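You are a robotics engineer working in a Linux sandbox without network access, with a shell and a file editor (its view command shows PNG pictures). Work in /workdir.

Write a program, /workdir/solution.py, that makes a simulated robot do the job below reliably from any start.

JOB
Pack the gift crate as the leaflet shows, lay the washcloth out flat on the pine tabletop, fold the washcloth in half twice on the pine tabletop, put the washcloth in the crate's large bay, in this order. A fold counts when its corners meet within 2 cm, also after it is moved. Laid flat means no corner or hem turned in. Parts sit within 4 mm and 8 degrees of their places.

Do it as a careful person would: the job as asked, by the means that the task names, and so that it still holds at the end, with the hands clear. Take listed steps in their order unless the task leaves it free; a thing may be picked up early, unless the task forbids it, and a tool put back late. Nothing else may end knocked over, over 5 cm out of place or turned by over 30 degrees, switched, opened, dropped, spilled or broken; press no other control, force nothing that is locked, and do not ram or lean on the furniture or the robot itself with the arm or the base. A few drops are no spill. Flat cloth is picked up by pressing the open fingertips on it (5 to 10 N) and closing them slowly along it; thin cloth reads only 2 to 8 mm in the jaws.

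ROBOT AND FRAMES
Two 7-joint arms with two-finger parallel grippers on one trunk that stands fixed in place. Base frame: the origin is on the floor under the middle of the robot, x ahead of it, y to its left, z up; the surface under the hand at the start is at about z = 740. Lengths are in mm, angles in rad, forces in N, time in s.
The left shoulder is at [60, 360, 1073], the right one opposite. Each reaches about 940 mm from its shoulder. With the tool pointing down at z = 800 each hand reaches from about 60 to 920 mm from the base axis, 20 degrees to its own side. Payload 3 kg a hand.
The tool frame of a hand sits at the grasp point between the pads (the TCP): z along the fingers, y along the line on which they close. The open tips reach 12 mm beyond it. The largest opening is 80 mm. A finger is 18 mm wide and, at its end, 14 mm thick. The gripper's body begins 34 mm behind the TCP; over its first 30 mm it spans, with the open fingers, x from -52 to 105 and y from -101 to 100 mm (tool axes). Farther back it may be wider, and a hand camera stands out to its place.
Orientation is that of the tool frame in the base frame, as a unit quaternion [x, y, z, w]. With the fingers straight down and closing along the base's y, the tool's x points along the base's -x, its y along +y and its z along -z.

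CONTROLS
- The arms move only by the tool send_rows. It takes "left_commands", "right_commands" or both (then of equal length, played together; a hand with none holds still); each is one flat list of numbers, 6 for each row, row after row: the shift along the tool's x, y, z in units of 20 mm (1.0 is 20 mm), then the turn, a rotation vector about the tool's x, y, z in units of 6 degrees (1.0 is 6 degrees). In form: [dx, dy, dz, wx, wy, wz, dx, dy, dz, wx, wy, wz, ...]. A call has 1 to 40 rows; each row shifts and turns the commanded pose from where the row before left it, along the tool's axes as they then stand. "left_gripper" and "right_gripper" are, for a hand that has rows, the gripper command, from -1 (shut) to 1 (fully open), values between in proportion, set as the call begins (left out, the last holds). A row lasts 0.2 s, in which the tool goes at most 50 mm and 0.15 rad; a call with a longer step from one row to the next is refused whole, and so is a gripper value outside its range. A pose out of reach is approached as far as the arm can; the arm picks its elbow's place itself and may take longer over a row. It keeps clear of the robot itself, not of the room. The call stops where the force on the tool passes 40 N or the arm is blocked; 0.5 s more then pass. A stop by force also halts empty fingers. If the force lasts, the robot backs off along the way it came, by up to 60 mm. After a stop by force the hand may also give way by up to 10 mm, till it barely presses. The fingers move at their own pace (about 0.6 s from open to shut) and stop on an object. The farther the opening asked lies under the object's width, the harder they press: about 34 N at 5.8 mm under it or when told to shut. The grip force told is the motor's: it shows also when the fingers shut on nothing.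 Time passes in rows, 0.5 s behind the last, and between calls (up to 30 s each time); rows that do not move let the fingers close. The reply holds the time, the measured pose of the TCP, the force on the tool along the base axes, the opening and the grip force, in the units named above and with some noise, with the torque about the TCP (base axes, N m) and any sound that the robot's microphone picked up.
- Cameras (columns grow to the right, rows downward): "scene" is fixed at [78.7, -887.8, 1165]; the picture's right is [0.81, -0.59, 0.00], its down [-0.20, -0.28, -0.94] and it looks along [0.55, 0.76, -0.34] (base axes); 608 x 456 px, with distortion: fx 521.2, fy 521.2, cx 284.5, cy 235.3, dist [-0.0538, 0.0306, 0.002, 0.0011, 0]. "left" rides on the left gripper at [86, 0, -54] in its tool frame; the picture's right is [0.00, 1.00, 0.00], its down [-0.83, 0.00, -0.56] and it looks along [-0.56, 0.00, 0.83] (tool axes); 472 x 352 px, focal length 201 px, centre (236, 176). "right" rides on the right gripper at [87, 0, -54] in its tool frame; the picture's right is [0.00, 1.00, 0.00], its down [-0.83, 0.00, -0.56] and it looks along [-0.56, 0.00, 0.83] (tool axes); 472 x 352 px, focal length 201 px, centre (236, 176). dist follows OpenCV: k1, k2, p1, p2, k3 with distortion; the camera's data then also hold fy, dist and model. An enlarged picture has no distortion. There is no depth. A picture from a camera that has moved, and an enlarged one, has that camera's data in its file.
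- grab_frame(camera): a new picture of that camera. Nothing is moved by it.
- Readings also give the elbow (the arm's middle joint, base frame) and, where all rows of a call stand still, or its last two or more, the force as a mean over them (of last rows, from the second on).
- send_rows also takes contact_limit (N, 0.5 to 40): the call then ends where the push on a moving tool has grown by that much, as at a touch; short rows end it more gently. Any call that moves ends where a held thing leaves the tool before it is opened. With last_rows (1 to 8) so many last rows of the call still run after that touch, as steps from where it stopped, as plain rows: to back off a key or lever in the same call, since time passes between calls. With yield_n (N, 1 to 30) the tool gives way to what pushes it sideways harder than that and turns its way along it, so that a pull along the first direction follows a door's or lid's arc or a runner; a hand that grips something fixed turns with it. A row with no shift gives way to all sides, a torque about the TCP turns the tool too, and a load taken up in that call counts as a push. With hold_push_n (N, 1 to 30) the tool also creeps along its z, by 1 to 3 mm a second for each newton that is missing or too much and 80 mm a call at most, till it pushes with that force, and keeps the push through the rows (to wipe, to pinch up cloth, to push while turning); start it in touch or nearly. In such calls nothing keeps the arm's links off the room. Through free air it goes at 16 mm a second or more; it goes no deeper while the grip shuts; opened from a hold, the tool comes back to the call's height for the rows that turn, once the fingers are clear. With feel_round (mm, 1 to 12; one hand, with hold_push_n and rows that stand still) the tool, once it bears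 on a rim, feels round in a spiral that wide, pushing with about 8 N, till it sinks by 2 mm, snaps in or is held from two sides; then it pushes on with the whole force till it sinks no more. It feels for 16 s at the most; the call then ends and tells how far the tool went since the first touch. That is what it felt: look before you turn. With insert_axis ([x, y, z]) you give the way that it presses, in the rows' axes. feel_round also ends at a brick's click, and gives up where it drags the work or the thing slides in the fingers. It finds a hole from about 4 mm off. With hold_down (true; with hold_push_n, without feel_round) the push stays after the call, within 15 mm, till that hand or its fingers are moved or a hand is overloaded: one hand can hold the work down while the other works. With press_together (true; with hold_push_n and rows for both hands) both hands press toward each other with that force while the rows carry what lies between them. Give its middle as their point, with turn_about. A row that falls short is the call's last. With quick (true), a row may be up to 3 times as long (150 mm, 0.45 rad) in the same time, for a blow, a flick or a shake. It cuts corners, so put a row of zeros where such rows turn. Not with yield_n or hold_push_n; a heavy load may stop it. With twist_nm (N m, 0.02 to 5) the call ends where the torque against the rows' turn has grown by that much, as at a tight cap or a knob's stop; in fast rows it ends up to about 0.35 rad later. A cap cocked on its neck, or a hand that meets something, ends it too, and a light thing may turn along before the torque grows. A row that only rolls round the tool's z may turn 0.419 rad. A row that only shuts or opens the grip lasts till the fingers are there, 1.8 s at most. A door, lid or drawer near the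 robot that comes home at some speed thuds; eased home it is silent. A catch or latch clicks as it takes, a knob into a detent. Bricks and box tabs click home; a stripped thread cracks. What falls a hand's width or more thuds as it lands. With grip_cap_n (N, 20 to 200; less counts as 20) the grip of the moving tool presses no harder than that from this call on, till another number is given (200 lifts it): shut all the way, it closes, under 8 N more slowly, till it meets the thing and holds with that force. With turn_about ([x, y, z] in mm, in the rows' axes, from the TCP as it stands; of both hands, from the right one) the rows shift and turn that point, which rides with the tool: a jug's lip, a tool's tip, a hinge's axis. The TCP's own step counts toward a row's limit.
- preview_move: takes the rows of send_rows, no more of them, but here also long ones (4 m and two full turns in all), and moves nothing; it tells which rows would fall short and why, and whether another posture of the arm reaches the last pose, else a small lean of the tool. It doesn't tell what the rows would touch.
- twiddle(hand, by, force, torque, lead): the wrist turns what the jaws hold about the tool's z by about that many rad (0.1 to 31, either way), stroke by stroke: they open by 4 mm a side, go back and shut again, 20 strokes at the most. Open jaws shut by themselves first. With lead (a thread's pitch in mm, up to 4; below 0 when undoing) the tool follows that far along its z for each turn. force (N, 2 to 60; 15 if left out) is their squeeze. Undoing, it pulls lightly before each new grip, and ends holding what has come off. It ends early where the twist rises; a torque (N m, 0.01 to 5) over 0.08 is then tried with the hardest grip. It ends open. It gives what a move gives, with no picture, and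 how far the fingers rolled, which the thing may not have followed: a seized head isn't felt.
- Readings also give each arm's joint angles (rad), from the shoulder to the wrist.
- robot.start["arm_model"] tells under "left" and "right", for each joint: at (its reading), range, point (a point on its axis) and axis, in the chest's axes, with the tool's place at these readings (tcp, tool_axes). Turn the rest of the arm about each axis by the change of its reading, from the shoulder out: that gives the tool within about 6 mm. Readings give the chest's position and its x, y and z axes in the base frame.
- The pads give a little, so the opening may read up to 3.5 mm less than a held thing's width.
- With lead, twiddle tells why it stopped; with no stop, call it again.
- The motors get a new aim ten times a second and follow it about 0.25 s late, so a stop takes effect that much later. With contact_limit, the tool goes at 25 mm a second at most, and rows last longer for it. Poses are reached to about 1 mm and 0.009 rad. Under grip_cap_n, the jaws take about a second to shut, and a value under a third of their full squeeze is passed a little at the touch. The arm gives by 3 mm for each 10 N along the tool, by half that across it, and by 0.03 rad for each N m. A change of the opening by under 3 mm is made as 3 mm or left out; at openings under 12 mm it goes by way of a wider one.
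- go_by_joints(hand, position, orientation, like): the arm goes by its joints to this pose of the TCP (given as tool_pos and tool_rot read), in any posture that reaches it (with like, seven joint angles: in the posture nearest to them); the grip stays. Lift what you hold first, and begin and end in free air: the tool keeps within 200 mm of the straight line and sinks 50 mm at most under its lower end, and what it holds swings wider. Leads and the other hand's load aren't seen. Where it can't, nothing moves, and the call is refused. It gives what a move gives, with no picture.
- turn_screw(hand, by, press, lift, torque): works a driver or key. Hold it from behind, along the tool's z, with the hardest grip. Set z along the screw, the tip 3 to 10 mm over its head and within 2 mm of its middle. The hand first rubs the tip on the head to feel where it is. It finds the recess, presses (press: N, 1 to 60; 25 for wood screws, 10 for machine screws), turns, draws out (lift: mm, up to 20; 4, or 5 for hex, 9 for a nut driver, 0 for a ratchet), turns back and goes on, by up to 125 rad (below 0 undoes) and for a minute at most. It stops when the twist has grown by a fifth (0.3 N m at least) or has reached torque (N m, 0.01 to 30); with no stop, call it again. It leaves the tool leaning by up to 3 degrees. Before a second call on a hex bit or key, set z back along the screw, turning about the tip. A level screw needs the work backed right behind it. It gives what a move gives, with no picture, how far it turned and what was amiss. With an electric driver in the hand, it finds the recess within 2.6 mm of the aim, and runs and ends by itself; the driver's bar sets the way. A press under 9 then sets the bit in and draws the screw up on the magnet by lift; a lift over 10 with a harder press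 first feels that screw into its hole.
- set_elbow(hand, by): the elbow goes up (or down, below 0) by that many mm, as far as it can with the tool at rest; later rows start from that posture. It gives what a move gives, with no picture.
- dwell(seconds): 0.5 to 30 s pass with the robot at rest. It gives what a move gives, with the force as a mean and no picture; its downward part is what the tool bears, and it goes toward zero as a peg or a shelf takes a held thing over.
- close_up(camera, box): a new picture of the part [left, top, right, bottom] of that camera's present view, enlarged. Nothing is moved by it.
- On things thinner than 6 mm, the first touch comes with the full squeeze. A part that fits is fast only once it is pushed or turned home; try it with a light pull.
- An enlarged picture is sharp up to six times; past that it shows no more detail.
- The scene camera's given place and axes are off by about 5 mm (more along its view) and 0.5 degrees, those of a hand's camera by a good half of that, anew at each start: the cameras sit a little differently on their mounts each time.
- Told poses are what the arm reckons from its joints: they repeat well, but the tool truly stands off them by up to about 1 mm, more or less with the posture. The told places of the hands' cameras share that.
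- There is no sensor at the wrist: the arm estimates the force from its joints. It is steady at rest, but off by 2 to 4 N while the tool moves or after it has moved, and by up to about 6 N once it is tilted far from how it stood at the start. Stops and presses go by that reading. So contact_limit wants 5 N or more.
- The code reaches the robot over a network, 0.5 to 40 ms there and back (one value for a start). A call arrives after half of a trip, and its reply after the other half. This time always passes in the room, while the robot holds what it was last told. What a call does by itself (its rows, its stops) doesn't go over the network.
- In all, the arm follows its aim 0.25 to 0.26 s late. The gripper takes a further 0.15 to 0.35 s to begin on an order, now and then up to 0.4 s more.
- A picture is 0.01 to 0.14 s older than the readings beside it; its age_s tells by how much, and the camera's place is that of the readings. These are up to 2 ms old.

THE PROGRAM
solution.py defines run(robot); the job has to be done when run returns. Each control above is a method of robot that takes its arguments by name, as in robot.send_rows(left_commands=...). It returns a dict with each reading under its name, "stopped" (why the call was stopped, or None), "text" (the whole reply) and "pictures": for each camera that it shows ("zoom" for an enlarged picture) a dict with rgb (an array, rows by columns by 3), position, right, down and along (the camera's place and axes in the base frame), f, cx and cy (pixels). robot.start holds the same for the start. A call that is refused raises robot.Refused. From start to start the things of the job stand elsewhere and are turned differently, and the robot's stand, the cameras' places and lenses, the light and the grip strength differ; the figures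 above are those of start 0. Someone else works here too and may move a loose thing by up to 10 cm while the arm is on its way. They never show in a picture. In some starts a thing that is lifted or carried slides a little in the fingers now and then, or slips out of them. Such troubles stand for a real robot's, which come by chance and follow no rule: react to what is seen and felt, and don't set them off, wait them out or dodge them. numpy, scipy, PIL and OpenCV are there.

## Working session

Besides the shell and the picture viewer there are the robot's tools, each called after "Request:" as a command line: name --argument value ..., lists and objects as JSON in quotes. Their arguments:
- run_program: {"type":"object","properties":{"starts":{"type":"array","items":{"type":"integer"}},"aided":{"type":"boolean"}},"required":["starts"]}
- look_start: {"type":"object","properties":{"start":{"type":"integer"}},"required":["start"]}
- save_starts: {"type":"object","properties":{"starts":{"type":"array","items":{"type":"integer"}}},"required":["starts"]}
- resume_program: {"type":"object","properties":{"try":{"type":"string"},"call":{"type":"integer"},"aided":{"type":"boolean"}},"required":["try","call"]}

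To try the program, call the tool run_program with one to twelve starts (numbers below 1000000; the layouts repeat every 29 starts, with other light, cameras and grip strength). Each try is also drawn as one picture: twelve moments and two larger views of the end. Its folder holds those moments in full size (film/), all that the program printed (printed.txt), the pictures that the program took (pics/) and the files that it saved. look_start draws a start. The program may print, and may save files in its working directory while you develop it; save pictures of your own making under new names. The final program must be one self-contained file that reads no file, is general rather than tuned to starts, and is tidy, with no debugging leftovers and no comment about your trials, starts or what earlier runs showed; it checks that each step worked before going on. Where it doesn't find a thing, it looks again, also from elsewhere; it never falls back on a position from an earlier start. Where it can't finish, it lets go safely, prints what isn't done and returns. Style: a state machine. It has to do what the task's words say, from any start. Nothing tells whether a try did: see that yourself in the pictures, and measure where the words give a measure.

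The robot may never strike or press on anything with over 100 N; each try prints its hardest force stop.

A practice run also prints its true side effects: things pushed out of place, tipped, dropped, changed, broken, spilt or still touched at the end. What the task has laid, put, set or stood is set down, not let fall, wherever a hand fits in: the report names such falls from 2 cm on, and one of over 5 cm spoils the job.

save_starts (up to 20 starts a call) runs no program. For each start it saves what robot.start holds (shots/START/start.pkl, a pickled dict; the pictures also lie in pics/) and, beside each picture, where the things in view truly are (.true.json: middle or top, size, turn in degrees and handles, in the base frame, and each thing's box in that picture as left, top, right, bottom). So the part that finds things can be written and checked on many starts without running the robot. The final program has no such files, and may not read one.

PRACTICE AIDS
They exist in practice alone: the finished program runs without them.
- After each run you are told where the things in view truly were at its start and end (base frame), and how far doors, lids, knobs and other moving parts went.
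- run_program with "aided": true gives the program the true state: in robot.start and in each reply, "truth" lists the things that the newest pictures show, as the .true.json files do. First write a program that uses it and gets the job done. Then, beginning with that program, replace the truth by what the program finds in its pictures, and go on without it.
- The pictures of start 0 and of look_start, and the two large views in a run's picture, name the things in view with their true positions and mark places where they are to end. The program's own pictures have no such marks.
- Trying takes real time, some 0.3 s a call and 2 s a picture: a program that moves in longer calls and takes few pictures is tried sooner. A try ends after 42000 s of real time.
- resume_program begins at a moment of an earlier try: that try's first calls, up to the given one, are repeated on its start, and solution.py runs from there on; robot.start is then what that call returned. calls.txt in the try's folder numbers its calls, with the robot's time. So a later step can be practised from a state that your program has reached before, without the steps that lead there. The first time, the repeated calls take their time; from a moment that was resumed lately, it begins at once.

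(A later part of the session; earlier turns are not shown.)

```bash
cd /workdir && cat src/a_base.py src/b_see.py
```

```text
import collections
import contextlib
import itertools

import cv2
import numpy as np
from scipy import ndimage
from scipy.optimize import least_squares
from scipy.spatial.transform import Rotation

HANDS = ("left", "right")
SHOULDER = {"left": np.array([60.0, 360.0, 1073.0]), "right": np.array([60.0, -360.0, 1073.0])}
TABLE_Z = 740.0
TIP = 12.0                      # fingertips beyond the TCP
CAMERA = np.array([86.0, 0.0, -54.0])   # in the tool frame
UPPER_ARM, FOREARM = 326.6, 392.8
FOREARM_CRANK = 0.212           # between the forearm's axis and the line from elbow to wrist
WRIST_BEND = 12.0               # a straighter wrist may flip over
WRIST_REACH = 706.0             # shoulder to wrist, a little short of the straight arm
WRIST_ROOM = 280.0              # the least that the wrist stays ahead of the shoulder
WRIST_ROLL = (-3.648, 2.077)    # range of the last joint
ELBOW_ROLL = 0.45               # of the third joint, with the elbow up and a little out
DOWN = np.diag([-1.0, 1.0, -1.0])
UP = np.array([0.0, 0.0, 1.0])


class Trouble(Exception):
    """A step did not work; the state machine decides whether to try it again."""


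# ---------------------------------------------------------------- geometry

def other(hand):
    return HANDS[hand == "left"]


def unit(v):
    return np.asarray(v, float) / max(np.linalg.norm(v), 1e-9)


def wrap(angle, period=360.0):
    return (angle + period / 2) % period - period / 2


def bearing(v):
    return float(np.degrees(np.arctan2(v[1], v[0])))


def heading(angle):
    return np.array([np.cos(np.radians(angle)), np.sin(np.radians(angle))])


def about_z(angle):
    return Rotation.from_euler("z", angle, degrees=True).as_matrix()


def at(xy, height):
    """The point that lies so high above the tabletop."""
    return np.array([xy[0], xy[1], TABLE_Z + height])


class Pose:
    """A tool pose: position, yaw from the straight-down stance, and the way the fingers lean (degrees)."""

    def __init__(self, pos, yaw=0.0, lean=(0.0, 0.0)):
        self.pos, self.yaw, self.lean = np.array(pos, float), float(yaw), np.array(lean, float)

    @classmethod
    def from_matrix(cls, pos, rot, yaw_near):
        lean = unit(rot[:2, 2]) * np.degrees(np.arccos(np.clip(-rot[2, 2], -1, 1)))
        turn = cls(pos, 0, lean).tilt.T @ rot @ DOWN
        return cls(pos, yaw_near + wrap(bearing(turn[:, 0]) - yaw_near), lean)

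    @property
    def tilt(self):
        return Rotation.from_rotvec(np.radians([self.lean[1], -self.lean[0], 0])).as_matrix()

    @property
    def rot(self):
        return self.tilt @ about_z(self.yaw) @ DOWN

    def shifted(self, by):
        return Pose(self.pos + np.pad(np.asarray(by, float), (0, 3 - len(by))), self.yaw, self.lean)

    def raised_to(self, height):
        return Pose(at(self.pos, height), self.yaw, self.lean)

    def toward(self, other, share):
        return Pose(self.pos + (other.pos - self.pos) * share, self.yaw + (other.yaw - self.yaw) * share,
                    self.lean + (other.lean - self.lean) * share)

    def place(self, points):
        """Points of the tool frame in the base frame."""
        return np.asarray(points, float) @ self.rot.T + self.pos


def yaw_range(hand, pos, margin=14.0):
    """The yaws that the wrist allows at a place."""
    out = bearing(np.asarray(pos)[:2] - SHOULDER[hand][:2])
    low, high = np.degrees(WRIST_ROLL) if hand == "left" else -np.degrees(WRIST_ROLL[::-1])
    return out + low + margin, out + high - margin


def allowed_yaws(hand, pos, yaw, period=360.0):
    low, high = yaw_range(hand, pos)
    return list(np.arange(low + (yaw - low) % period, high, period))


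def wrist_bend(wrist, along):
    """How far (degrees) the tool is bent down or aside from the forearm, with the elbow up."""
    far, out = np.linalg.norm(wrist), unit(wrist[:2])
    elbow = np.arccos(np.clip((FOREARM ** 2 + far ** 2 - UPPER_ARM ** 2) / (2 * FOREARM * far), -1, 1))
    forearm = np.arccos(-wrist[2] / far) - elbow - FOREARM_CRANK
    aside = np.arcsin(abs(along[1] * out[0] - along[0] * out[1]))
    return np.degrees(forearm - np.arctan2(along[:2] @ out, -along[2]) + 0.6 * aside)


def reach_left(hand, pose):
    """How much farther the arm could stretch, draw in or straighten its wrist; below zero the pose is out of reach."""
    along = pose.rot[:, 2]
    flange = pose.pos - 207.0 * along - SHOULDER[hand]
    wrist = flange - 88.0 * unit(flange - along * (flange @ along))
    return min(WRIST_REACH - np.linalg.norm(wrist), flange[0] - WRIST_ROOM, 3.0 * (wrist_bend(wrist, along) - WRIST_BEND))


def leaned_to_reach(hand, pose, most=50.0):
    """The pose with the fingers leaned away from the shoulder just as far as the reach needs."""
    out = unit((pose.pos - SHOULDER[hand])[:2])
    leaned = (Pose(pose.pos, pose.yaw, pose.lean + out * angle) for angle in np.arange(0.0, most + 1, 2.0))
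    return max(leaned, key=lambda p: min(reach_left(hand, p), 0.0))


def viewing_pose(hand, target, yaw, distance, pitch=0.0):
    """A pose in reach from which the hand's camera has the target in the clear part of its picture."""
    out = unit((target - SHOULDER[hand])[:2])
    sight = CAMERA + distance * unit([-0.33, 0.0, 0.95])
    poses = (Pose(target, yaw, heading(yaw) * pitch + out * angle) for angle in sorted(range(-30, 50, 2), key=abs))
    return max((pose.shifted(-pose.rot @ sight) for pose in poses), key=lambda pose: min(reach_left(hand, pose), 15.0))


class View:
    """A picture with its camera."""

    def __init__(self, picture, mount=None):
        self.rgb = picture["rgb"]
        self.f, self.centre = picture["f"], np.array([picture["cx"], picture["cy"]]) - 0.5
        self.told_pos = np.array(picture["position"], float)
        axes = np.column_stack([picture[k] for k in ("right", "down", "along")])
        self.told_axes = Rotation.from_matrix(axes).as_matrix()
        self.correct(np.zeros(6) if mount is None else mount)

    def correct(self, mount):
        """Apply the camera's error on its mount: a shift and a turn in its own axes."""
        self.pos = self.told_pos + self.told_axes @ mount[:3]
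        self.axes = self.told_axes @ Rotation.from_rotvec(mount[3:]).as_matrix()

    def pixels(self, points):
        seen = (np.asarray(points, float) - self.pos) @ self.axes
        return seen[..., :2] / np.maximum(seen[..., 2:], 1e-3) * self.f + self.centre

    def rays(self, pixels):
        flat = (np.asarray(pixels, float) - self.centre) / self.f
        rays = np.concatenate([flat, np.ones_like(flat[..., :1])], -1) @ self.axes.T
        return rays / np.linalg.norm(rays, axis=-1, keepdims=True)

    def on_level(self, pixels, height):
        rays = self.rays(pixels)
        return self.pos + rays * (TABLE_Z + height - self.pos[2]) / np.minimum(rays[..., 2:], -1e-3)

    def shows(self, points, margin=0.0):
        px = self.pixels(points)
        return np.all((px >= margin) & (px <= np.array(self.rgb.shape[1::-1]) - 1 - margin), -1)

    def behind_fingers(self, points):
        """Whether the points lie in the part of the picture that the hand itself takes up."""
        seen = (np.asarray(points, float) - self.pos) @ self.axes
        return seen[..., 1] > 0.2 * seen[..., 2]

    @staticmethod
    def read(image, pixels):
        px = np.clip(pixels, -1e4, 1e4).astype(np.float32)
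        return cv2.remap(image, px[..., 0], px[..., 1], cv2.INTER_LINEAR, borderMode=cv2.BORDER_REPLICATE)

    def sample(self, points, image=None):
        return self.read(self.rgb if image is None else image, self.pixels(points))


class Grid:
    """A raster over the table: rows run along x, columns along y."""

    def __init__(self, low, high, step=1.0):
        self.low, self.step = np.array(low, float), step
        self.xy = np.stack(np.meshgrid(*(np.arange(a, b, step) for a, b in zip(low, high)), indexing="ij"), -1)

    def level(self, height):
        return np.concatenate([self.xy, np.full_like(self.xy[..., :1], TABLE_Z + height)], -1)

    def to_table(self, cells):
        """OpenCV's (column, row) as (x, y)."""
        return np.asarray(cells, float)[..., ::-1] * self.step + self.low

    def read(self, image, xy):
        cells = np.moveaxis((np.asarray(xy, float) - self.low) / self.step, -1, 0)
        return ndimage.map_coordinates(image.astype(np.float32), cells.reshape(2, -1), order=1).reshape(cells.shape[1:])


# ---------------------------------------------------------------- the robot

class Arms:
    """The robot's controls in terms of poses in the base frame."""

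    def __init__(self, robot):
        self.robot, self.now = robot, robot.start
        self.mount = {hand: np.zeros(6) for hand in HANDS}
        self.aim = {hand: self.pose(hand) for hand in HANDS}    # where the next rows begin
        self.readings = dict.fromkeys(HANDS, 1)                 # how many readings that rests on

    def pose(self, hand):
        pos = np.array(self.now[hand + "_tool_pos"])
        roll = np.degrees(self.now[hand + "_joint angles"][6])
        near = bearing(pos - SHOULDER[hand]) + (roll if hand == "left" else -roll)
        return Pose.from_matrix(pos, Rotation.from_quat(self.now[hand + "_tool_rot"]).as_matrix(), near)

    def gap(self, hand):
        return self.now[hand + "_finger_gap"]

    def force(self, hand):
        return np.array(self.now.get(hand + "_mean force", self.now[hand + "_wrist_force"]))

    def height(self, hand):
        return self.pose(hand).pos[2] - TABLE_Z

    def send(self, poses, gap=None, **options):
        """Play one row for each pose, with one hand or both; returns why the call was stopped, if it was."""
        for hand, own in poses.items():
            options[hand + "_commands"] = self.rows([self.aim[hand]] + own)
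            opening = gap.get(hand) if isinstance(gap, dict) else gap
            if opening is not None:
                options[hand + "_gripper"] = float(np.clip(opening / 40.0 - 1, -1, 1))
        self.now = self.robot.send_rows(**options)
        stopped = self.now["stopped"] or ("out of reach" if "out of reach" in self.now["text"] else None)
        for hand, own in poses.items():
            self.track(hand, None if stopped or "hold_push_n" in options else own[-1])
        return stopped

    def track(self, hand, goal):
        """Each move ends a little off its aim, so the aim is averaged over the readings since the last stop."""
        read = self.pose(hand)
        if goal is None or np.linalg.norm(goal.pos - read.pos) + abs(goal.yaw - read.yaw) > 2.5:
            self.aim[hand], self.readings[hand] = read, 0
        elif goal is not self.aim[hand]:
            self.readings[hand] = min(self.readings[hand] + 1, 5)
            self.aim[hand] = goal.toward(read, 1 / self.readings[hand])

    def wait(self, hands, rows=1, **options):
        return self.send({hand: [self.aim[hand]] * rows for hand in ([hands] if hands in HANDS else hands)}, **options)

    def move(self, paths, step=46.0, rest=0, **options):
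        """Lead the hands in step through their waypoints; `step` is mm a row, for all legs or for each."""
        paths = {hand: [path] if isinstance(path, Pose) else list(path) for hand, path in paths.items()}
        legs = max(map(len, paths.values()))
        paths = {hand: [self.aim[hand]] + path + path[-1:] * (legs - len(path)) for hand, path in paths.items()}
        poses = {hand: [] for hand in paths}
        for leg, length in enumerate(np.broadcast_to(step, legs)):
            ends = [path[leg:leg + 2] for path in paths.values()]
            count = int(np.ceil(max(max(np.linalg.norm(b.pos - a.pos) / length, 0.1,
                                        (abs(b.yaw - a.yaw) + np.linalg.norm(b.lean - a.lean)) / 8.4)
                                    for a, b in ends)))
            for hand, (a, b) in zip(paths, ends):
                poses[hand] += [a.toward(b, (k + 1) / count) for k in range(count)]
        poses = {hand: own + own[-1:] * rest for hand, own in poses.items()}
        for first in range(0, max(map(len, poses.values())), 40):
            stopped = self.send({hand: own[first:first + 40] for hand, own in poses.items()}, **options)
            if stopped:
                return stopped
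        return None

    def relax(self, hand):
        """Bring an elbow that has wandered aside back up; the tool has to be in free air."""
        joints, pose = np.array(self.now[hand + "_joint angles"]), self.pose(hand)
        if abs(joints[2] - ELBOW_ROLL) > 0.5:
            joints[[0, 2, 4]] = joints[0] + joints[2] - ELBOW_ROLL, ELBOW_ROLL, 0.0
            with contextlib.suppress(self.robot.Refused):
                self.now = self.robot.go_by_joints(hand=hand, position=pose.pos.tolist(), like=joints.tolist(),
                                                   orientation=list(self.now[hand + "_tool_rot"]))
                self.track(hand, None)

    @staticmethod
    def rows(poses):
        rows = []
        for a, b in itertools.pairwise(poses):
            shift = a.rot.T @ (b.pos - a.pos)
            turn = Rotation.from_matrix(a.rot.T @ b.rot).as_rotvec()
            shift *= min(1.0, 49.5 / max(np.linalg.norm(shift), 1e-9))
            turn *= min(1.0, 0.149 / max(np.linalg.norm(turn), 1e-9))
            rows += np.round(np.r_[shift / 20.0, np.degrees(turn) / 6.0], 6).tolist()
        return rows

    def look(self, hand, points=None, margin=6.0):
        """A picture from a hand's camera, enlarged to the given points if there are any."""
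        if points is None:
            return View(self.robot.grab_frame(camera=hand)["pictures"][hand], self.mount[hand])
        whole = self.camera_at(hand, self.pose(hand))
        size = np.array(whole.rgb.shape[1::-1])
        px = whole.pixels(points)
        low = np.clip(px.min(0) - margin, 0, size - 24)
        high = np.clip(px.max(0) + margin, low + 24, size)
        reply = self.robot.close_up(camera=hand, box=[int(v) for v in np.r_[low, high]])
        return View(reply["pictures"]["zoom"], self.mount[hand])

    def camera_at(self, hand, pose):
        """Where a hand's camera would be, with the tool at this pose."""
        start = self.robot.start
        view = View(start["pictures"][hand])
        turn = pose.rot @ Rotation.from_quat(start[hand + "_tool_rot"]).as_matrix().T
        view.told_pos = pose.pos + turn @ (view.told_pos - start[hand + "_tool_pos"])
        view.told_axes = turn @ view.told_axes
        view.correct(self.mount[hand])
        return view


# ---------------------------------------------------------------- seeing edges

def strokes(corners, length=4.0, closed=False, trim=0.0):
    """A line through the corners, cut into short strokes (n x 2 x 3); `trim` is left out at each corner."""
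    corners = np.asarray(corners, float)
    cut = []
    for a, b in itertools.pairwise(np.vstack([corners, corners[:1]]) if closed else corners):
        a, b = a + unit(b - a) * trim, b - unit(b - a) * trim
        cut += itertools.pairwise(np.linspace(a, b, int(np.linalg.norm(b - a) / length + 1.99)))
    return np.array(cut)


def ring(xy, radius, height, count=28, start=0.0, sweep=360.0):
    """Strokes along a level circle, counter-clockwise."""
    radius /= np.cos(np.radians(sweep / count / 2))
    points = np.r_[xy, height] + radius * np.pad(heading(start + np.linspace(0, sweep, count + 1)).T, ((0, 0), (0, 1)))
    return np.stack([points[:-1], points[1:]], 1)


def rectangle(xy, half, height):
    """The corners of a level rectangle, counter-clockwise."""
    return np.c_[np.add(xy, np.multiply(half, [(1, 1), (-1, 1), (-1, -1), (1, -1)])), [height] * 4]


def placed(points, spot):
    """Points of a thing's own frame, with the thing at the spot (x, y, yaw, height of its foot)."""
    return np.asarray(points, float) @ about_z(spot[2]).T + at(spot, spot[3])


def own_frame(points, spot):
    return (np.asarray(points, float) - at(spot, spot[3])) @ about_z(spot[2])


class Edges:
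    """Where a picture shows an edge near each stroke of an outline.

    In an image of one channel the edge has to rise to the stroke's right; in one of several any change counts.
    """
    CONTRAST = 0.025

    def __init__(self, view, image, outline, reach):
        self.view = view
        ends = view.pixels(outline)
        along = ends[:, 1] - ends[:, 0]
        self.normal = along[:, ::-1] * [-1, 1] / np.maximum(np.linalg.norm(along, axis=1, keepdims=True), 1e-6)
        self.scale = (outline.mean(1) - view.pos) @ view.axes[:, 2] / view.f
        blur = max(0.3, 0.7 * np.median(self.scale))
        step = blur / 2
        offsets = np.arange(-np.ceil(reach / step) - 5, np.ceil(reach / step) + 6) * step
        across = self.normal[:, None] * (offsets / self.scale[:, None])[..., None]
        profile = np.mean([view.read(image, (ends[:, 0] + along * share)[:, None] + across)
                           for share in (0.1, 0.3, 0.5, 0.7, 0.9)], 0)
        slope = ndimage.gaussian_filter1d(profile, 2.0, axis=1, order=1) / step
        slope = np.linalg.norm(slope, axis=2) if slope.ndim == 3 else slope
        peaks = (slope[:, 5:-5] >= slope[:, 4:-6]) & (slope[:, 5:-5] > slope[:, 6:-4]) & (slope[:, 5:-5] > 0)
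        best = 5 + np.argmax(slope[:, 5:-5] * peaks * (1 - 0.4 * (offsets[5:-5] / reach) ** 2), 1)
        before, peak, after = (slope[np.arange(len(best)), best + k] for k in (-1, 0, 1))
        shift = offsets[best] + step * np.clip((after - before) / (2 * np.maximum(2 * peak - before - after, 1e-9)), -1, 1)
        self.pixels = ends.mean(1) + self.normal * (shift / self.scale)[:, None]
        self.open = view.shows(outline.mean(1), 3.0)
        self.strength = np.where(peaks.any(1) & self.open, peak, 0.0)
        self.distinct = self.strength * blur > self.CONTRAST * (1.0 if image.ndim == 3 else profile.mean(1))
        self.weight = np.minimum(1.0, self.strength / (np.percentile(self.strength[self.open], 70) + 1e-9)
                                 ) if self.open.any() else self.strength

    def misses(self, outline):
        """How far (mm) each stroke lies from its edge."""
        return np.sum((self.view.pixels(outline.mean(1)) - self.pixels) * self.normal, 1) * self.scale

    def hits(self, outline, within):
        return (np.abs(self.misses(outline)) < within) & self.distinct


def fit_outline(sights, place, guess, reaches, leeway):
    """Lay outlines on the edges in pictures.

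    Each sight is (view, image, outline); place(parameters, view, outline) puts the outline in the base frame, and
    `leeway` is how far each parameter may stray. Returns them and the share of strokes that found their edge.
    """
    found = guess = np.array(guess, float)
    sights = [sight for sight in sights if len(sight[2]) >= 8]
    if not sights:
        return found, 0.0
    for reach in reaches:
        edges = [(Edges(view, image, place(found, view, own), reach), own) for view, image, own in sights]

        def misfit(trial):
            misses = np.concatenate([e.misses(place(trial, e.view, own)) for e, own in edges]) / (reach / 4)
            damped = np.sign(misses) * np.sqrt(np.log1p(misses ** 2)) * np.concatenate([e.weight for e, _ in edges])
            return np.r_[damped, (trial - guess) / leeway]

        found = least_squares(misfit, found, x_scale=leeway, max_nfev=15).x
    hits = sum(e.hits(place(found, e.view, own), reaches[-1] / 2).sum() for e, own in edges)
    return found, hits / max(sum(e.open.sum() for e, _ in edges), 12)


def fit_spot(sights, spot, reaches, leeway):
    """Like fit_outline, for a thing that stands level."""
    found, share = fit_outline(sights, lambda trial, view, own: placed(own, np.r_[trial, spot[3]]),
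                               spot[:3], reaches, leeway)
    return np.r_[found, spot[3]], share


# ---------------------------------------------------------------- seeing colours and shapes

def brightness(view):
    return view.rgb.astype(np.float32).mean(2)


def tones(view, blur=0.5):
    """Per pixel: lightness, redness and blueness as logarithms; the last two hardly change in shadow."""
    red, green, blue = np.moveaxis(np.log(cv2.GaussianBlur(view.rgb.astype(np.float32), (0, 0), blur) + 6), -1, 0)
    return np.dstack([0.6 * green, 2 * (red - green), blue - green])


def ramp(values, low, high):
    return np.clip((values - low) / (high - low), 0, 1).astype(np.float32)


def colours(view, white):
    """How well each pixel matches each colour of the job, from 0 to 1; `white` is the camera's tone for white."""
    _, redness, blueness = np.moveaxis(tones(view, 1.0) - white, -1, 0)
    rosy = redness / 2 + 0.55 * blueness        # zero for white and for pine of any shade
    lit = ramp(brightness(view), 10, 22)
    unclipped = ramp(view.rgb.max(2).astype(float), 252, 244)
    return {
        "green": ramp(rosy, -0.2, -0.35) * ramp(blueness, 0.05, -0.05) * lit,
        "blue": ramp(blueness, 0.08, 0.18) * ramp(redness, -0.2, -0.4) * lit,
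        "pink": ramp(rosy, 0.2, 0.35) * ramp(blueness, 0.0, 0.08) * ramp(redness / 2 - blueness, -0.02, 0.06) * lit,
        "purple": ramp(blueness, 0.1, 0.3) * ramp(redness, -0.25, -0.05) * ramp(blueness - redness / 2, -0.25, -0.1) * lit,
        "red": ramp(rosy, 0.25, 0.45) * ramp(blueness, 0.0, -0.08) * lit,
        "orange": ramp(blueness, -0.5, -0.65) * ramp(rosy, 0.1, 0.04) * lit,
        "white": ramp(np.hypot(redness / 2, blueness), 0.16, 0.07) * lit,
        "pale": ramp(rosy, -0.01, -0.08) * ramp(rosy, -0.35, -0.22) * ramp(blueness, 0.0, -0.1) * lit
                * ramp(redness, 0.5, 0.35) * (0.6 + 0.4 * unclipped),
        "brown": ramp(rosy, 0.04, 0.1) * ramp(blueness, -0.25, -0.42) * lit,
        "pine": ramp(np.abs(rosy), 0.15, 0.09) * ramp(blueness, -0.14, -0.22) * unclipped + (1 - unclipped) * 0.8,
    }


def edge_directions(image, softness):
    """The gradient of a raster along x and y, with all but the faintest edges brought to the same strength."""
    slopes = np.stack([ndimage.gaussian_filter(image, 0.9, order=order) for order in ((1, 0), (0, 1))], -1)
    return slopes / (np.linalg.norm(slopes, axis=-1, keepdims=True) + softness)


def mosaic(views, images, points):
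    """The mean of what the views show at the points."""
    shown = [view.shows(points) & ~view.behind_fingers(points) for view in views]
    total = sum(view.sample(points, image) * own for view, image, own in zip(views, images, shown))
    return (total / np.maximum(sum(shown), 1)).astype(np.float32)


def match(grid, layers, radius, yaws, allowed=True):
    """The x, y and yaw at which a pattern fits best, and its score.

    Each layer is a raster and a function that gives its weights at points of the pattern's own frame.
    """
    cells = np.ceil(radius / grid.step)
    own = Grid([-cells * grid.step] * 2, [(cells + 0.5) * grid.step] * 2, grid.step)
    scores = np.array([sum(cv2.filter2D(raster, -1, weights(own.xy @ about_z(yaw)[:2, :2]).astype(np.float32),
                                        borderType=cv2.BORDER_CONSTANT) for raster, weights in layers)
                       for yaw in yaws]) * allowed
    turn, *cell = np.unravel_index(np.argmax(scores), scores.shape)
    return np.r_[grid.xy[tuple(cell)], yaws[turn]], float(scores.max())


def box_distance(points, half, rounding=0.0):
    over = np.abs(points) - np.asarray(half) + rounding
    return np.linalg.norm(np.maximum(over, 0), axis=-1) + np.minimum(over.max(-1), 0) - rounding


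def patch(half, rounding, between, weight):
    """Weights that average over the band lying `between` two distances from a rounded rectangle."""
    def weights(xy):
        distance = box_distance(xy, half, rounding)
        inside = (distance >= between[0]) & (distance <= between[1])
        return weight * inside / inside.sum()
    return weights


def disc(inner, outer, weight):
    return patch((0, 0), 0, (inner, outer), weight)


def border(places, values):
    """The place at which the values rise most sharply, and by how much."""
    rise = ndimage.gaussian_filter1d(values, 1.5, order=1) * 1.5 * np.sqrt(2 * np.pi)
    return float(places[np.argmax(rise)]), float(rise.max())
```

```bash
cd /workdir && cat src/c_things.py src/d_plan.py
```

```text
# ---------------------------------------------------------------- bodies that may be in the way

class Solid:
    """An upright box on the table, with its corners rounded and its top domed as far as told."""

    def __init__(self, spot, middle, half, top, rounding=0.0, dome=0.0):
        self.spot, self.middle, self.half, self.top, self.rounding, self.dome = spot, middle, half, top, rounding, dome

    def distance(self, points):
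        own = own_frame(points, self.spot)
        aside = box_distance(own[..., :2] - self.middle, self.half, self.rounding) + self.dome
        above = own[..., 2] - self.top + self.dome
        return np.hypot(np.maximum(aside, 0), np.maximum(above, 0)) + np.minimum(np.maximum(aside, above), 0) - self.dome


class Table:
    """The tabletop, by its near, right and left edges."""

    def __init__(self, near, right, left):
        self.near, self.right, self.left = near, right, left

    def distance(self, points):
        return points[..., 2] - TABLE_Z

    def holds(self, xy):
        return (xy[..., 0] > self.near) & (xy[..., 1] > self.right) & (xy[..., 1] < self.left)


class Leaflet:
    """The sheet that leans back behind the crate."""
    SLANT, HEIGHT = 0.506, 265.0

    def __init__(self, foot, left_end):
        self.foot, self.left_end = foot, left_end

    def distance(self, points):
        height = points[..., 2] - TABLE_Z
        before = (self.foot + self.SLANT * height - points[..., 0]) / np.hypot(1, self.SLANT)
        return np.maximum.reduce([before, points[..., 1] - self.left_end, height - self.HEIGHT])


class Gripper:
    """A hand as boxes in its tool frame: three for each finger, then body, camera, camera arm and wrist."""

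    def __init__(self, pose, gap):
        finger = np.array([[(-9, 0, -7), (9, 14.5, TIP)], [(-10, 4, -20), (10, 21, -7)], [(-11, 4, -34), (11, 27, -20)]])
        finger += [0, gap / 2, 0]
        rest = [[(-45, -102, -126), (36, 102, -34)], [(67, -17, -73), (105, 17, -35)],
                [(30, -8, -100), (70, 8, -55)], [(-60, -60, -260), (60, 60, -126)]]
        self.pose, self.boxes = pose, np.sort(np.vstack([finger, finger * [1, -1, 1], rest]), 1)

    def distance(self, points):
        own = (points - self.pose.pos) @ self.pose.rot
        return np.min([box_distance(own - box.mean(0), (box[1] - box[0]) / 2) for box in self.boxes], 0)

    def skin(self):
        """Points all over the hand, in the tool frame."""
        points = []
        for low, high in self.boxes:
            spacing = min(high - low) / 3.5
            inside = np.array(list(itertools.product(*(np.linspace(a, b, int((b - a) / spacing) + 2)
                                                       for a, b in zip(low, high)))))
            points.append(inside[np.any((inside == low)[:, :2], 1) | np.any(inside == high, 1)])
        return np.vstack(points)


def clearance(points, bodies):
    return np.min([body.distance(points) for body in bodies], 0)


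def in_sight(view, outline, spot, bodies):
    """The strokes of an outline that none of the bodies hides."""
    if not bodies:
        return outline
    points = placed(outline.mean(1), spot)
    back = view.pos - points
    far = np.linalg.norm(back, axis=1, keepdims=True)
    shares = (4.0 + np.linspace(0, 1, 40) * np.minimum(far - 44.0, 160.0)) / far
    return outline[clearance(points[:, None] + back[:, None] * shares[..., None], bodies).min(1) > 1.0]


# ---------------------------------------------------------------- the parts

class Part:
    """A thing to be packed. Its own frame stands in the middle of its foot."""
    grips = ()          # (yaw of the hand from the part's, width in the jaws, cost)
    yaws = (0.0,)       # the turns to try when looking for it
    mouth = 35.0        # height at which its place in the crate begins
    grip_aside = 0.0    # how far from its middle, toward the hand's camera, it is gripped
    swatches = ()       # (colour, point at which it shows from any side)
    pitches = 0.0, -10.0, 10.0, -20.0, 20.0, -30.0, -40.0      # of the hand that grips it
    sure_score = 0.72   # of its pattern
    detour = 0.0, 0.0   # how far from its seat it is held to be looked at

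    def __init__(self, name, seat):
        self.name, self.seat = name, np.array(seat, float)
        self.spot, self.packed = None, False

    def find(self, views, palettes, grid, floor, likelihood):
        """How surely (1 is sure) and where the part's colours show best on the grid."""
        layers = [(mosaic(views, [palette[colour] for palette in palettes], grid.level(floor + height)), weights)
                  for height, colour, weights in self.pattern()]
        found, score = match(grid, layers, self.radius + 14, self.yaws, likelihood)
        return score / self.sure_score, np.r_[found, floor]

    def shows_at(self, view, palette, spot):
        """How well the part's colours show at the spot, from 0 to 1."""
        return np.mean([view.sample(placed(ring(point[:2], 3.0, point[2], 6), spot), palette[colour])
                        for colour, point in self.swatches] or 1.0)

    def sight(self, view, spot, bodies=()):
        return view, tones(view), in_sight(view, self.outline(own_frame(view.pos, spot)), spot, bodies)

    def measure(self, views, spot, bodies=(), reaches=(5.0, 2.5, 1.2)):
        leeway = (8.0, 8.0, 10.0 if len(self.yaws) > 1 else 1e-3)
        return fit_spot([self.sight(view, spot, bodies) for view in views], spot, reaches, leeway)

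    def hull(self, margin=0.0):
        """Points round its foot and its top."""
        return np.vstack([strokes(rectangle((0, 0), np.add(self.half, margin), height), 8.0, closed=True)[:, 0]
                          for height in (0, self.height)])


class RoundPart(Part):
    barrels = ()        # (radius, from, to) of its upright walls
    marks = ()          # (radius, height) of the lines that run round it

    @property
    def half(self):
        return self.radius, self.radius

    @property
    def grips(self):
        return [(yaw, 2 * self.radius, 0.0) for yaw in range(0, 360, 15)]

    def solids(self, spot):
        return [Solid(spot, (0, 0), (radius, radius), top, radius) for radius, _, top in self.barrels]

    def outline(self, eye):
        toward, far = bearing(eye), np.linalg.norm(eye[:2])
        lines = [ring((0, 0), self.barrels[-1][0] - 0.3, self.height, 20)]
        if far > 2 * self.radius:
            lines += [ring((0, 0), radius, height, 10, toward - 65, 130) for radius, height in self.marks]
            for (radius, low, high), side in itertools.product(self.barrels, (-1, 1)):
                flank = radius * heading(toward + side * np.degrees(np.arccos(radius / far)))
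                lines.append(strokes([np.r_[flank, low], np.r_[flank, high]], 5.0, trim=2.0))
        return np.vstack(lines)


class Bottle(RoundPart):
    radius, height, grip_height = 17.0, 84.0, 54.0
    barrels = (17.0, 0.0, 60.0), (11.2, 70.0, 84.0)
    marks = (17.0, 0.5), (17.0, 14.0), (17.0, 48.0)
    swatches = [("white", (0, 0, 83))] * 2 + [("orange", np.r_[13 * heading(turn), 58]) for turn in range(0, 360, 90)]

    def pattern(self):
        return (84, "white", disc(0, 9, 0.6)), (84, "white", disc(15, 20, -0.4)), (62, "orange", disc(11, 16, 0.6))


class Balm(RoundPart):
    radius, height, grip_height = 9.7, 58.0, 46.0
    barrels = (9.5, 0.0, 32.0), (9.7, 32.0, 58.0)
    marks = (9.5, 0.3), (9.7, 32.0)
    swatches = ("white", (0, 0, 56)), ("red", (0, 0, 8))

    def pattern(self):
        return ((58, "white", disc(0, 8, 0.8)), (58, "white", disc(13, 19, -0.8)), (8, "red", disc(0, 9, 0.6)),
                (50, "orange", disc(11, 18, -0.6)))


class Ball(RoundPart):
    radius, height, grip_height = 24.0, 51.0, 31.5

    def __init__(self, colour, seat):
        super().__init__(colour + " ball", seat)
        self.colour = colour
        self.swatches = [(colour, np.r_[12 * heading(turn), 28]) for turn in range(0, 360, 90)]

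    def pattern(self):
        return (25.5, self.colour, disc(0, 21, 1.0)), (25.5, self.colour, disc(28, 36, -0.8))

    def solids(self, spot):
        return [Solid(spot, (0, 0), self.half, self.height, self.radius, 23.0)]

    def outline(self, eye):
        middle = UP * self.height / 2
        back, far = unit(eye - middle), np.linalg.norm(eye - middle)
        aside = unit(np.cross(UP + [1e-3, 0, 0], back))
        circle = ring((0, 0), self.radius * np.sqrt(1 - (self.radius / far) ** 2), self.radius ** 2 / far, 36)
        return middle + circle @ np.array([aside, np.cross(back, aside), back])


class Soap(Part):
    half, radius, height, grip_height = (28.0, 12.0), 30.0, 40.0, 34.0
    grips = (0, 24.0, 0.0), (180, 24.0, 0.0), (90, 56.0, 4.0), (270, 56.0, 4.0)
    yaws = tuple(range(0, 180, 10))
    swatches = ("pale", (-21, 0, 38)), ("pale", (21, 0, 38))
    sure_score = 0.55
    BAND, EDGE = 12.0, 3.0

    def pattern(self):
        return ((40, "pale", patch((26, 10), 0, (-99, 0), 1.85)), (40, "pale", patch((10, 10), 0, (-99, 0), -1.3)),
                (40, "pale", patch(self.half, 0, (2, 8), -0.7)))

    def solids(self, spot):
        return [Solid(spot, (0, 0), self.half, self.height, self.EDGE)]

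    def outline(self, eye):
        core = np.vstack([rectangle((0, 0), np.subtract(self.half, self.EDGE), height)
                          for height in (self.EDGE, self.height - self.EDGE)])
        lines = [silhouette(core, eye, self.EDGE)]
        face = np.sign(eye[1]) * self.half[1]
        for x in (-self.BAND, self.BAND):
            lines.append(strokes([(x, -10, self.height), (x, 10, self.height)], 2.5))
            if abs(eye[1]) > 0.3 * eye[2]:
                lines.append(strokes([(x, face, 3), (x, face, self.height - 3)]))
        return np.vstack(lines)


class Divider(Part):
    half, radius, height, grip_height = (97.0, 2.5), 97.0, 52.0, 46.0
    grips = (0, 5.0, 0.0), (180, 5.0, 0.0)
    yaws = tuple(range(-90, 90, 3))
    mouth, grip_aside = 40.0, 13.0
    pitches = 0.0, -10.0, 10.0, -20.0
    sure_score, detour = 0.3, (64.0, 30.0)
    GLARE = 1.6         # by so much a bright ground eats into its dark end
    REST = 5.0          # how high its rest holds it
    SHOULDER = 35.0
    PROFILE = (97, 0), (97, SHOULDER), (38, SHOULDER), (26, 52), (-26, 52), (-38, SHOULDER), (-97, SHOULDER), (-97, 0)

    def pattern(self):
        return ((12, "brown", patch((96, 2), 0, (-99, 0), 0.3)), (27, "brown", patch((96, 2), 0, (-99, 0), 0.5)),
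                (47, "brown", patch((30, 2), 0, (-99, 0), 0.2)), (16, "brown", patch((85, 12), 0, (15, 23), -0.7)))

    def solids(self, spot):
        return [Solid(spot, (0, 0), (half, 2.5), top) for half, top in ((97, self.SHOULDER), (36, 44), (30, 52))]

    def outline(self, eye):
        """From the side its near face shows; from above, both edges of the near shoulder and of the tab."""
        def face(y, profile):
            return strokes([(x, y, z) for x, z in profile], trim=1.5)

        if abs(eye[1]) > 0.1 * eye[2]:
            return face(2.5 * np.sign(eye[1]), self.PROFILE)
        profile = np.array(self.PROFILE) * [np.sign(eye[0]), 1]
        return np.vstack([face(y, level) for y in (-2.5, 2.5) for level in (profile[1:3], profile[3:5])])

    def end_offset(self, view, place, side):
        """How far along and across the end under the camera stands off where `place` puts it, on a bright ground."""
        grid = Grid((self.half[0] - 24, -9), (self.half[0] + 12, 9), 0.1)
        foot, top = (place(np.dstack([grid.xy * [side, 1], np.full(grid.xy.shape[:2], height)]))
                     for height in (0.0, self.SHOULDER))
        shade = tones(view, 1.0) @ np.float32([0.3, -0.5, 1])
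        rise = ndimage.gaussian_filter1d(view.sample(top[:100], shade).mean(0), 3.0, order=1)
        thick = int(2 * self.half[1] / grid.step)
        first = np.argmax(rise[thick:] - rise[:-thick])
        outermost = min(foot, top, key=lambda points: view.pixels(points[240, first])[1])[:, first + 10:first + thick - 10]
        rise = ndimage.gaussian_filter1d(view.sample(outermost, shade).mean(1), 4.0, order=1)
        rise *= view.shows(outermost[:, 0], 1.0)
        if rise.max() < 0.008:
            raise Trouble("the divider's end does not show")
        return (grid.xy[np.argmax(rise), first + thick // 2] - [self.half[0] - self.GLARE, 0]) * [side, 1]


def silhouette(corners, eye, rounding):
    """The outline of a convex body with rounded edges, from the corners of its core."""
    flat = (corners[:, :2] - eye[:2]) / (eye[2] - corners[:, 2:])
    line = strokes(corners[cv2.convexHull(flat.astype(np.float32), returnPoints=False)[:, 0]], closed=True)
    outward = np.cross(line[:, 1] - line[:, 0], eye - line[:, 0])
    return line + rounding * (outward / np.linalg.norm(outward, axis=1, keepdims=True))[:, None]


def leaflet_parts():
    """The parts in the leaflet's order, each with its seat in the crate's frame (x, y, yaw, height of its foot)."""
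    return [Divider("divider", (32, 0, 90, 5.5)),
            Soap("soap", (128, -52, 90, 24)), Balm("lip balm", (128, 16, 0, 24)), Bottle("bottle", (128, 66, 0, 24)),
            Ball("blue", (68, 0, 0, 24)), Ball("green", (68, -63, 0, 24)), Ball("pink", (68, 63, 0, 24))]


# ---------------------------------------------------------------- the crate

class Crate:
    """The crate with its white insert; x runs from the large bay to the insert."""
    HALF, INNER, RIM, FLOOR, INSERT = (164.0, 104.0), (158.0, 98.0), 40.0, 5.0, 35.0
    BAY, BAY_HALF = (-64.5, 0.0), (92.5, 97.0)
    POCKETS = {Soap: ((13.0, 29.0), 0.0), Balm: ((10.5, 10.5), 10.5), Bottle: ((18.0, 18.0), 18.0),
               Ball: ((21.25, 21.25), 21.25)}

    def __init__(self, parts):
        self.parts, self.spot = parts, None

    def pockets(self):
        """Middle, half size and rounding of the pockets that are still empty."""
        return [(part.seat[:2], *self.POCKETS[type(part)]) for part in self.parts
                if type(part) in self.POCKETS and not part.packed]

    def spot_of(self, seat):
        return np.r_[placed(np.r_[seat[:2], 0.0], self.spot)[:2], self.spot[2] + seat[2], seat[3]]

    def insert_hull(self):
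        return placed(rectangle((92, 0), (76, 108), self.RIM), self.spot)

    def solids(self):
        walls = [((x, 0), (3, 104)) for x in (-161, 161)] + [((0, y), (164, 3)) for y in (-101, 101)]
        return ([Solid(self.spot, middle, half, self.RIM) for middle, half in walls]
                + [Solid(self.spot, (99, 0), (60, 98), self.INSERT)]
                + [Solid(self.spot, (32, y), (7.5, 3.5), 38.0) for y in (-94.5, 94.5)])

    def contents(self):
        return [solid for part in self.parts if part.packed for solid in part.solids(self.spot_of(part.seat))]

    def find(self, view, grid):
        """Where the insert shows best on the grid, or None."""
        points = grid.level(self.INSERT)
        shown = (view.shows(points, 2.0) & ~view.behind_fingers(points))[..., None]
        tone = view.sample(points, tones(view))
        rims, rand = edge_directions(tone[..., 0], 0.01) * shown, edge_directions(-tone[..., 2], 0.02) * shown

        def across(shapes, axis):
            def weights(xy):
                distance = np.min([box_distance(xy - middle, half, rounding) for middle, half, rounding in shapes], 0)
                near = np.exp(-0.5 * (distance / grid.step) ** 2)
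                return near * np.gradient(distance, grid.step, axis=axis) / near.sum()
            return weights

        pairs = [(rand, [((98, 0), (58, 96), 0.0)])] + ([(rims, self.pockets())] if self.pockets() else [])
        layers = [(np.float32(edges[..., axis]), across(shapes, axis)) for edges, shapes in pairs for axis in (0, 1)]
        found, score = match(grid, layers, 190.0, np.arange(-30.0, 31.0, 2.0))
        return np.r_[found, 0.0] if score > 0.2 * len(pairs) else None

    def sight(self, view, spot, bodies=()):
        """The edges at which a bright top meets a darker wall or pocket."""
        lines = [ring(middle, rounding, self.INSERT, int(1.4 * rounding)) if rounding
                 else strokes(rectangle(middle, half, self.INSERT), closed=True, trim=2.0)
                 for middle, half, rounding in self.pockets()]
        walls = np.vstack([strokes(rectangle((0, 0), self.INNER, self.RIM - 0.3), 10.0, closed=True, trim=4.0),
                           strokes(rectangle((0, 0), self.HALF, self.RIM - 0.3)[::-1], 10.0, closed=True, trim=4.0)])
        back = own_frame(view.pos, spot) - walls[:, 0]
        along = (walls[:, 1] - walls[:, 0]) / np.linalg.norm(walls[:, 1] - walls[:, 0], axis=1, keepdims=True)
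        lines.append(walls[np.cross(along, back)[:, 2] > 0.25 * back[:, 2]])
        return view, brightness(view), in_sight(view, np.vstack(lines), spot, bodies)

    def measure(self, view, screens, reach):
        """Its spot, from its own edges and those of the packed parts; screens(part) are what may hide that part."""
        sights = [self.sight(view, self.spot, screens(None))]
        for part in self.parts[1:]:
            if part.packed:
                _, image, outline = part.sight(view, self.spot_of(part.seat), screens(part) + self.solids())
                sights.append((view, image, placed(outline, part.seat) - UP * TABLE_Z))
        return fit_spot(sights, self.spot, (reach, 0.6 * reach, 1.5), np.multiply((0.4, 0.4, 0.08), reach))

    def calibrate(self, views, bodies):
        """From views all round the insert: the crate's spot, the camera's error on its mount, and the fit's share."""
        def place(trial, view, own):
            view.correct(trial[3:])
            return placed(own, np.r_[trial[:3], 0.0])

        sights = [self.sight(view, self.spot, own) for view, own in zip(views, bodies)]
        found, share = fit_outline(sights, place, np.r_[self.spot[:3], np.zeros(6)], (10, 10, 6, 4, 2, 1.2, 1.2),
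                                   np.r_[30.0, 30.0, 10.0, [5.0] * 3, [0.01] * 3])
        return np.r_[found[:3], 0.0], found[3:], share


# ---------------------------------------------------------------- planning grips and ways

def grip_pose(part, spot, yaw, pitch):
    return Pose(at(spot[:2] - heading(yaw) * part.grip_aside, spot[3] + part.grip_height), yaw, heading(yaw) * pitch)


def grips_at(hand, part, spot, bodies, play, detour=(0.0, 0.0)):
    """The grips that fit at a spot with the jaws `play` wider than the part: (pitch, width) -> [(cost, pose)]."""
    bodies = [body for body in bodies if body.distance(at(spot, 30.0)) < 200.0]
    skins = {width: Gripper(None, width + play).skin() for _, width, _ in part.grips}
    grips = {}
    for pitch, (turn, width, cost) in itertools.product(part.pitches, part.grips):
        for yaw in allowed_yaws(hand, spot, spot[2] + turn):
            pose, skin = grip_pose(part, spot, yaw, pitch), skins[width]
            spare = min(reach_left(hand, pose), reach_left(hand, pose.shifted(np.r_[detour, 90])))
            if spare < 0:
                continue
            room = np.min(clearance(pose.place(skin), bodies) / np.where(skin[:, 2] > -34, 1.0, 2.5))
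            if room > 0.5:
                total = cost + 30 * np.exp(-room / 2.5) + 6 * np.exp(-spare / 8) + abs(pitch) / 10
                grips.setdefault((pitch, width), []).append((total, pose))
    return grips


class Transfer:
    """How one hand takes a part and where it leaves it; `seat` is in the crate's frame."""
    TAKE_PLAY, LEAVE_PLAY = 16.0, 5.0
    HAND_COSTS = {"right": 0.0, "left": 6.0}

    def __init__(self, hand, part, seat, pitch, width, take, leave):
        self.hand, self.part, self.seat, self.pitch, self.width = hand, part, seat, pitch, width
        self.take, self.leave = take, leave

    @classmethod
    def best(cls, part, crate, seat, bodies):
        options = []
        for hand, extra in cls.HAND_COSTS.items():
            takes = grips_at(hand, part, part.spot, bodies, cls.TAKE_PLAY)
            leaves = grips_at(hand, part, crate.spot_of(seat), bodies, cls.LEAVE_PLAY, part.detour) if takes else {}
            options += [(extra + a + b + abs(take.yaw - leave.yaw) / 90, (hand, part, seat, *grip, take, leave))
                        for grip in takes for a, take in takes[grip] for b, leave in leaves.get(grip, ())]
        return cls(*min(options, key=lambda option: option[0])[1]) if options else None


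class Hold:
    """How a part sits in a hand: its own frame in the tool's."""

    def __init__(self, rot, pos):
        self.rot, self.pos = rot, pos

    @classmethod
    def of(cls, spot, pose):
        return cls(pose.rot.T @ about_z(spot[2]), pose.rot.T @ (at(spot, spot[3]) - pose.pos))

    def slid(self, by, turn=0.0):
        """After a shift and a turn in the part's own frame."""
        return Hold(self.rot @ about_z(turn), self.in_tool(by))

    def in_tool(self, points):
        return np.asarray(points, float) @ self.rot.T + self.pos

    def pose_for(self, spot, yaw_near):
        """The tool pose that stands the part upright at the spot."""
        rot = about_z(spot[2]) @ self.rot.T
        return Pose.from_matrix(at(spot, spot[3]) - rot @ self.pos, rot, yaw_near)


def route(start, goal, skin, bodies, room=14.0):
    """Waypoints that go up, across at the lowest height that leaves room, and down."""
    ends = [start.pos[2] - TABLE_Z, goal.pos[2] - TABLE_Z]
    count = int(np.linalg.norm(goal.pos - start.pos) / 12 + abs(goal.yaw - start.yaw) / 7) + 2
    for height in np.arange(min(ends), max(max(ends), 300.0) + 20.0, 20.0):
        a, b = start.raised_to(max(height, ends[0])), goal.raised_to(max(height, ends[1]))
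        if all(clearance(a.toward(b, share).place(skin), bodies).min() > room for share in np.linspace(0, 1, count)):
            break
    return [a] * bool(height > ends[0]) + [b] * bool(height > ends[1]) + [goal]
```

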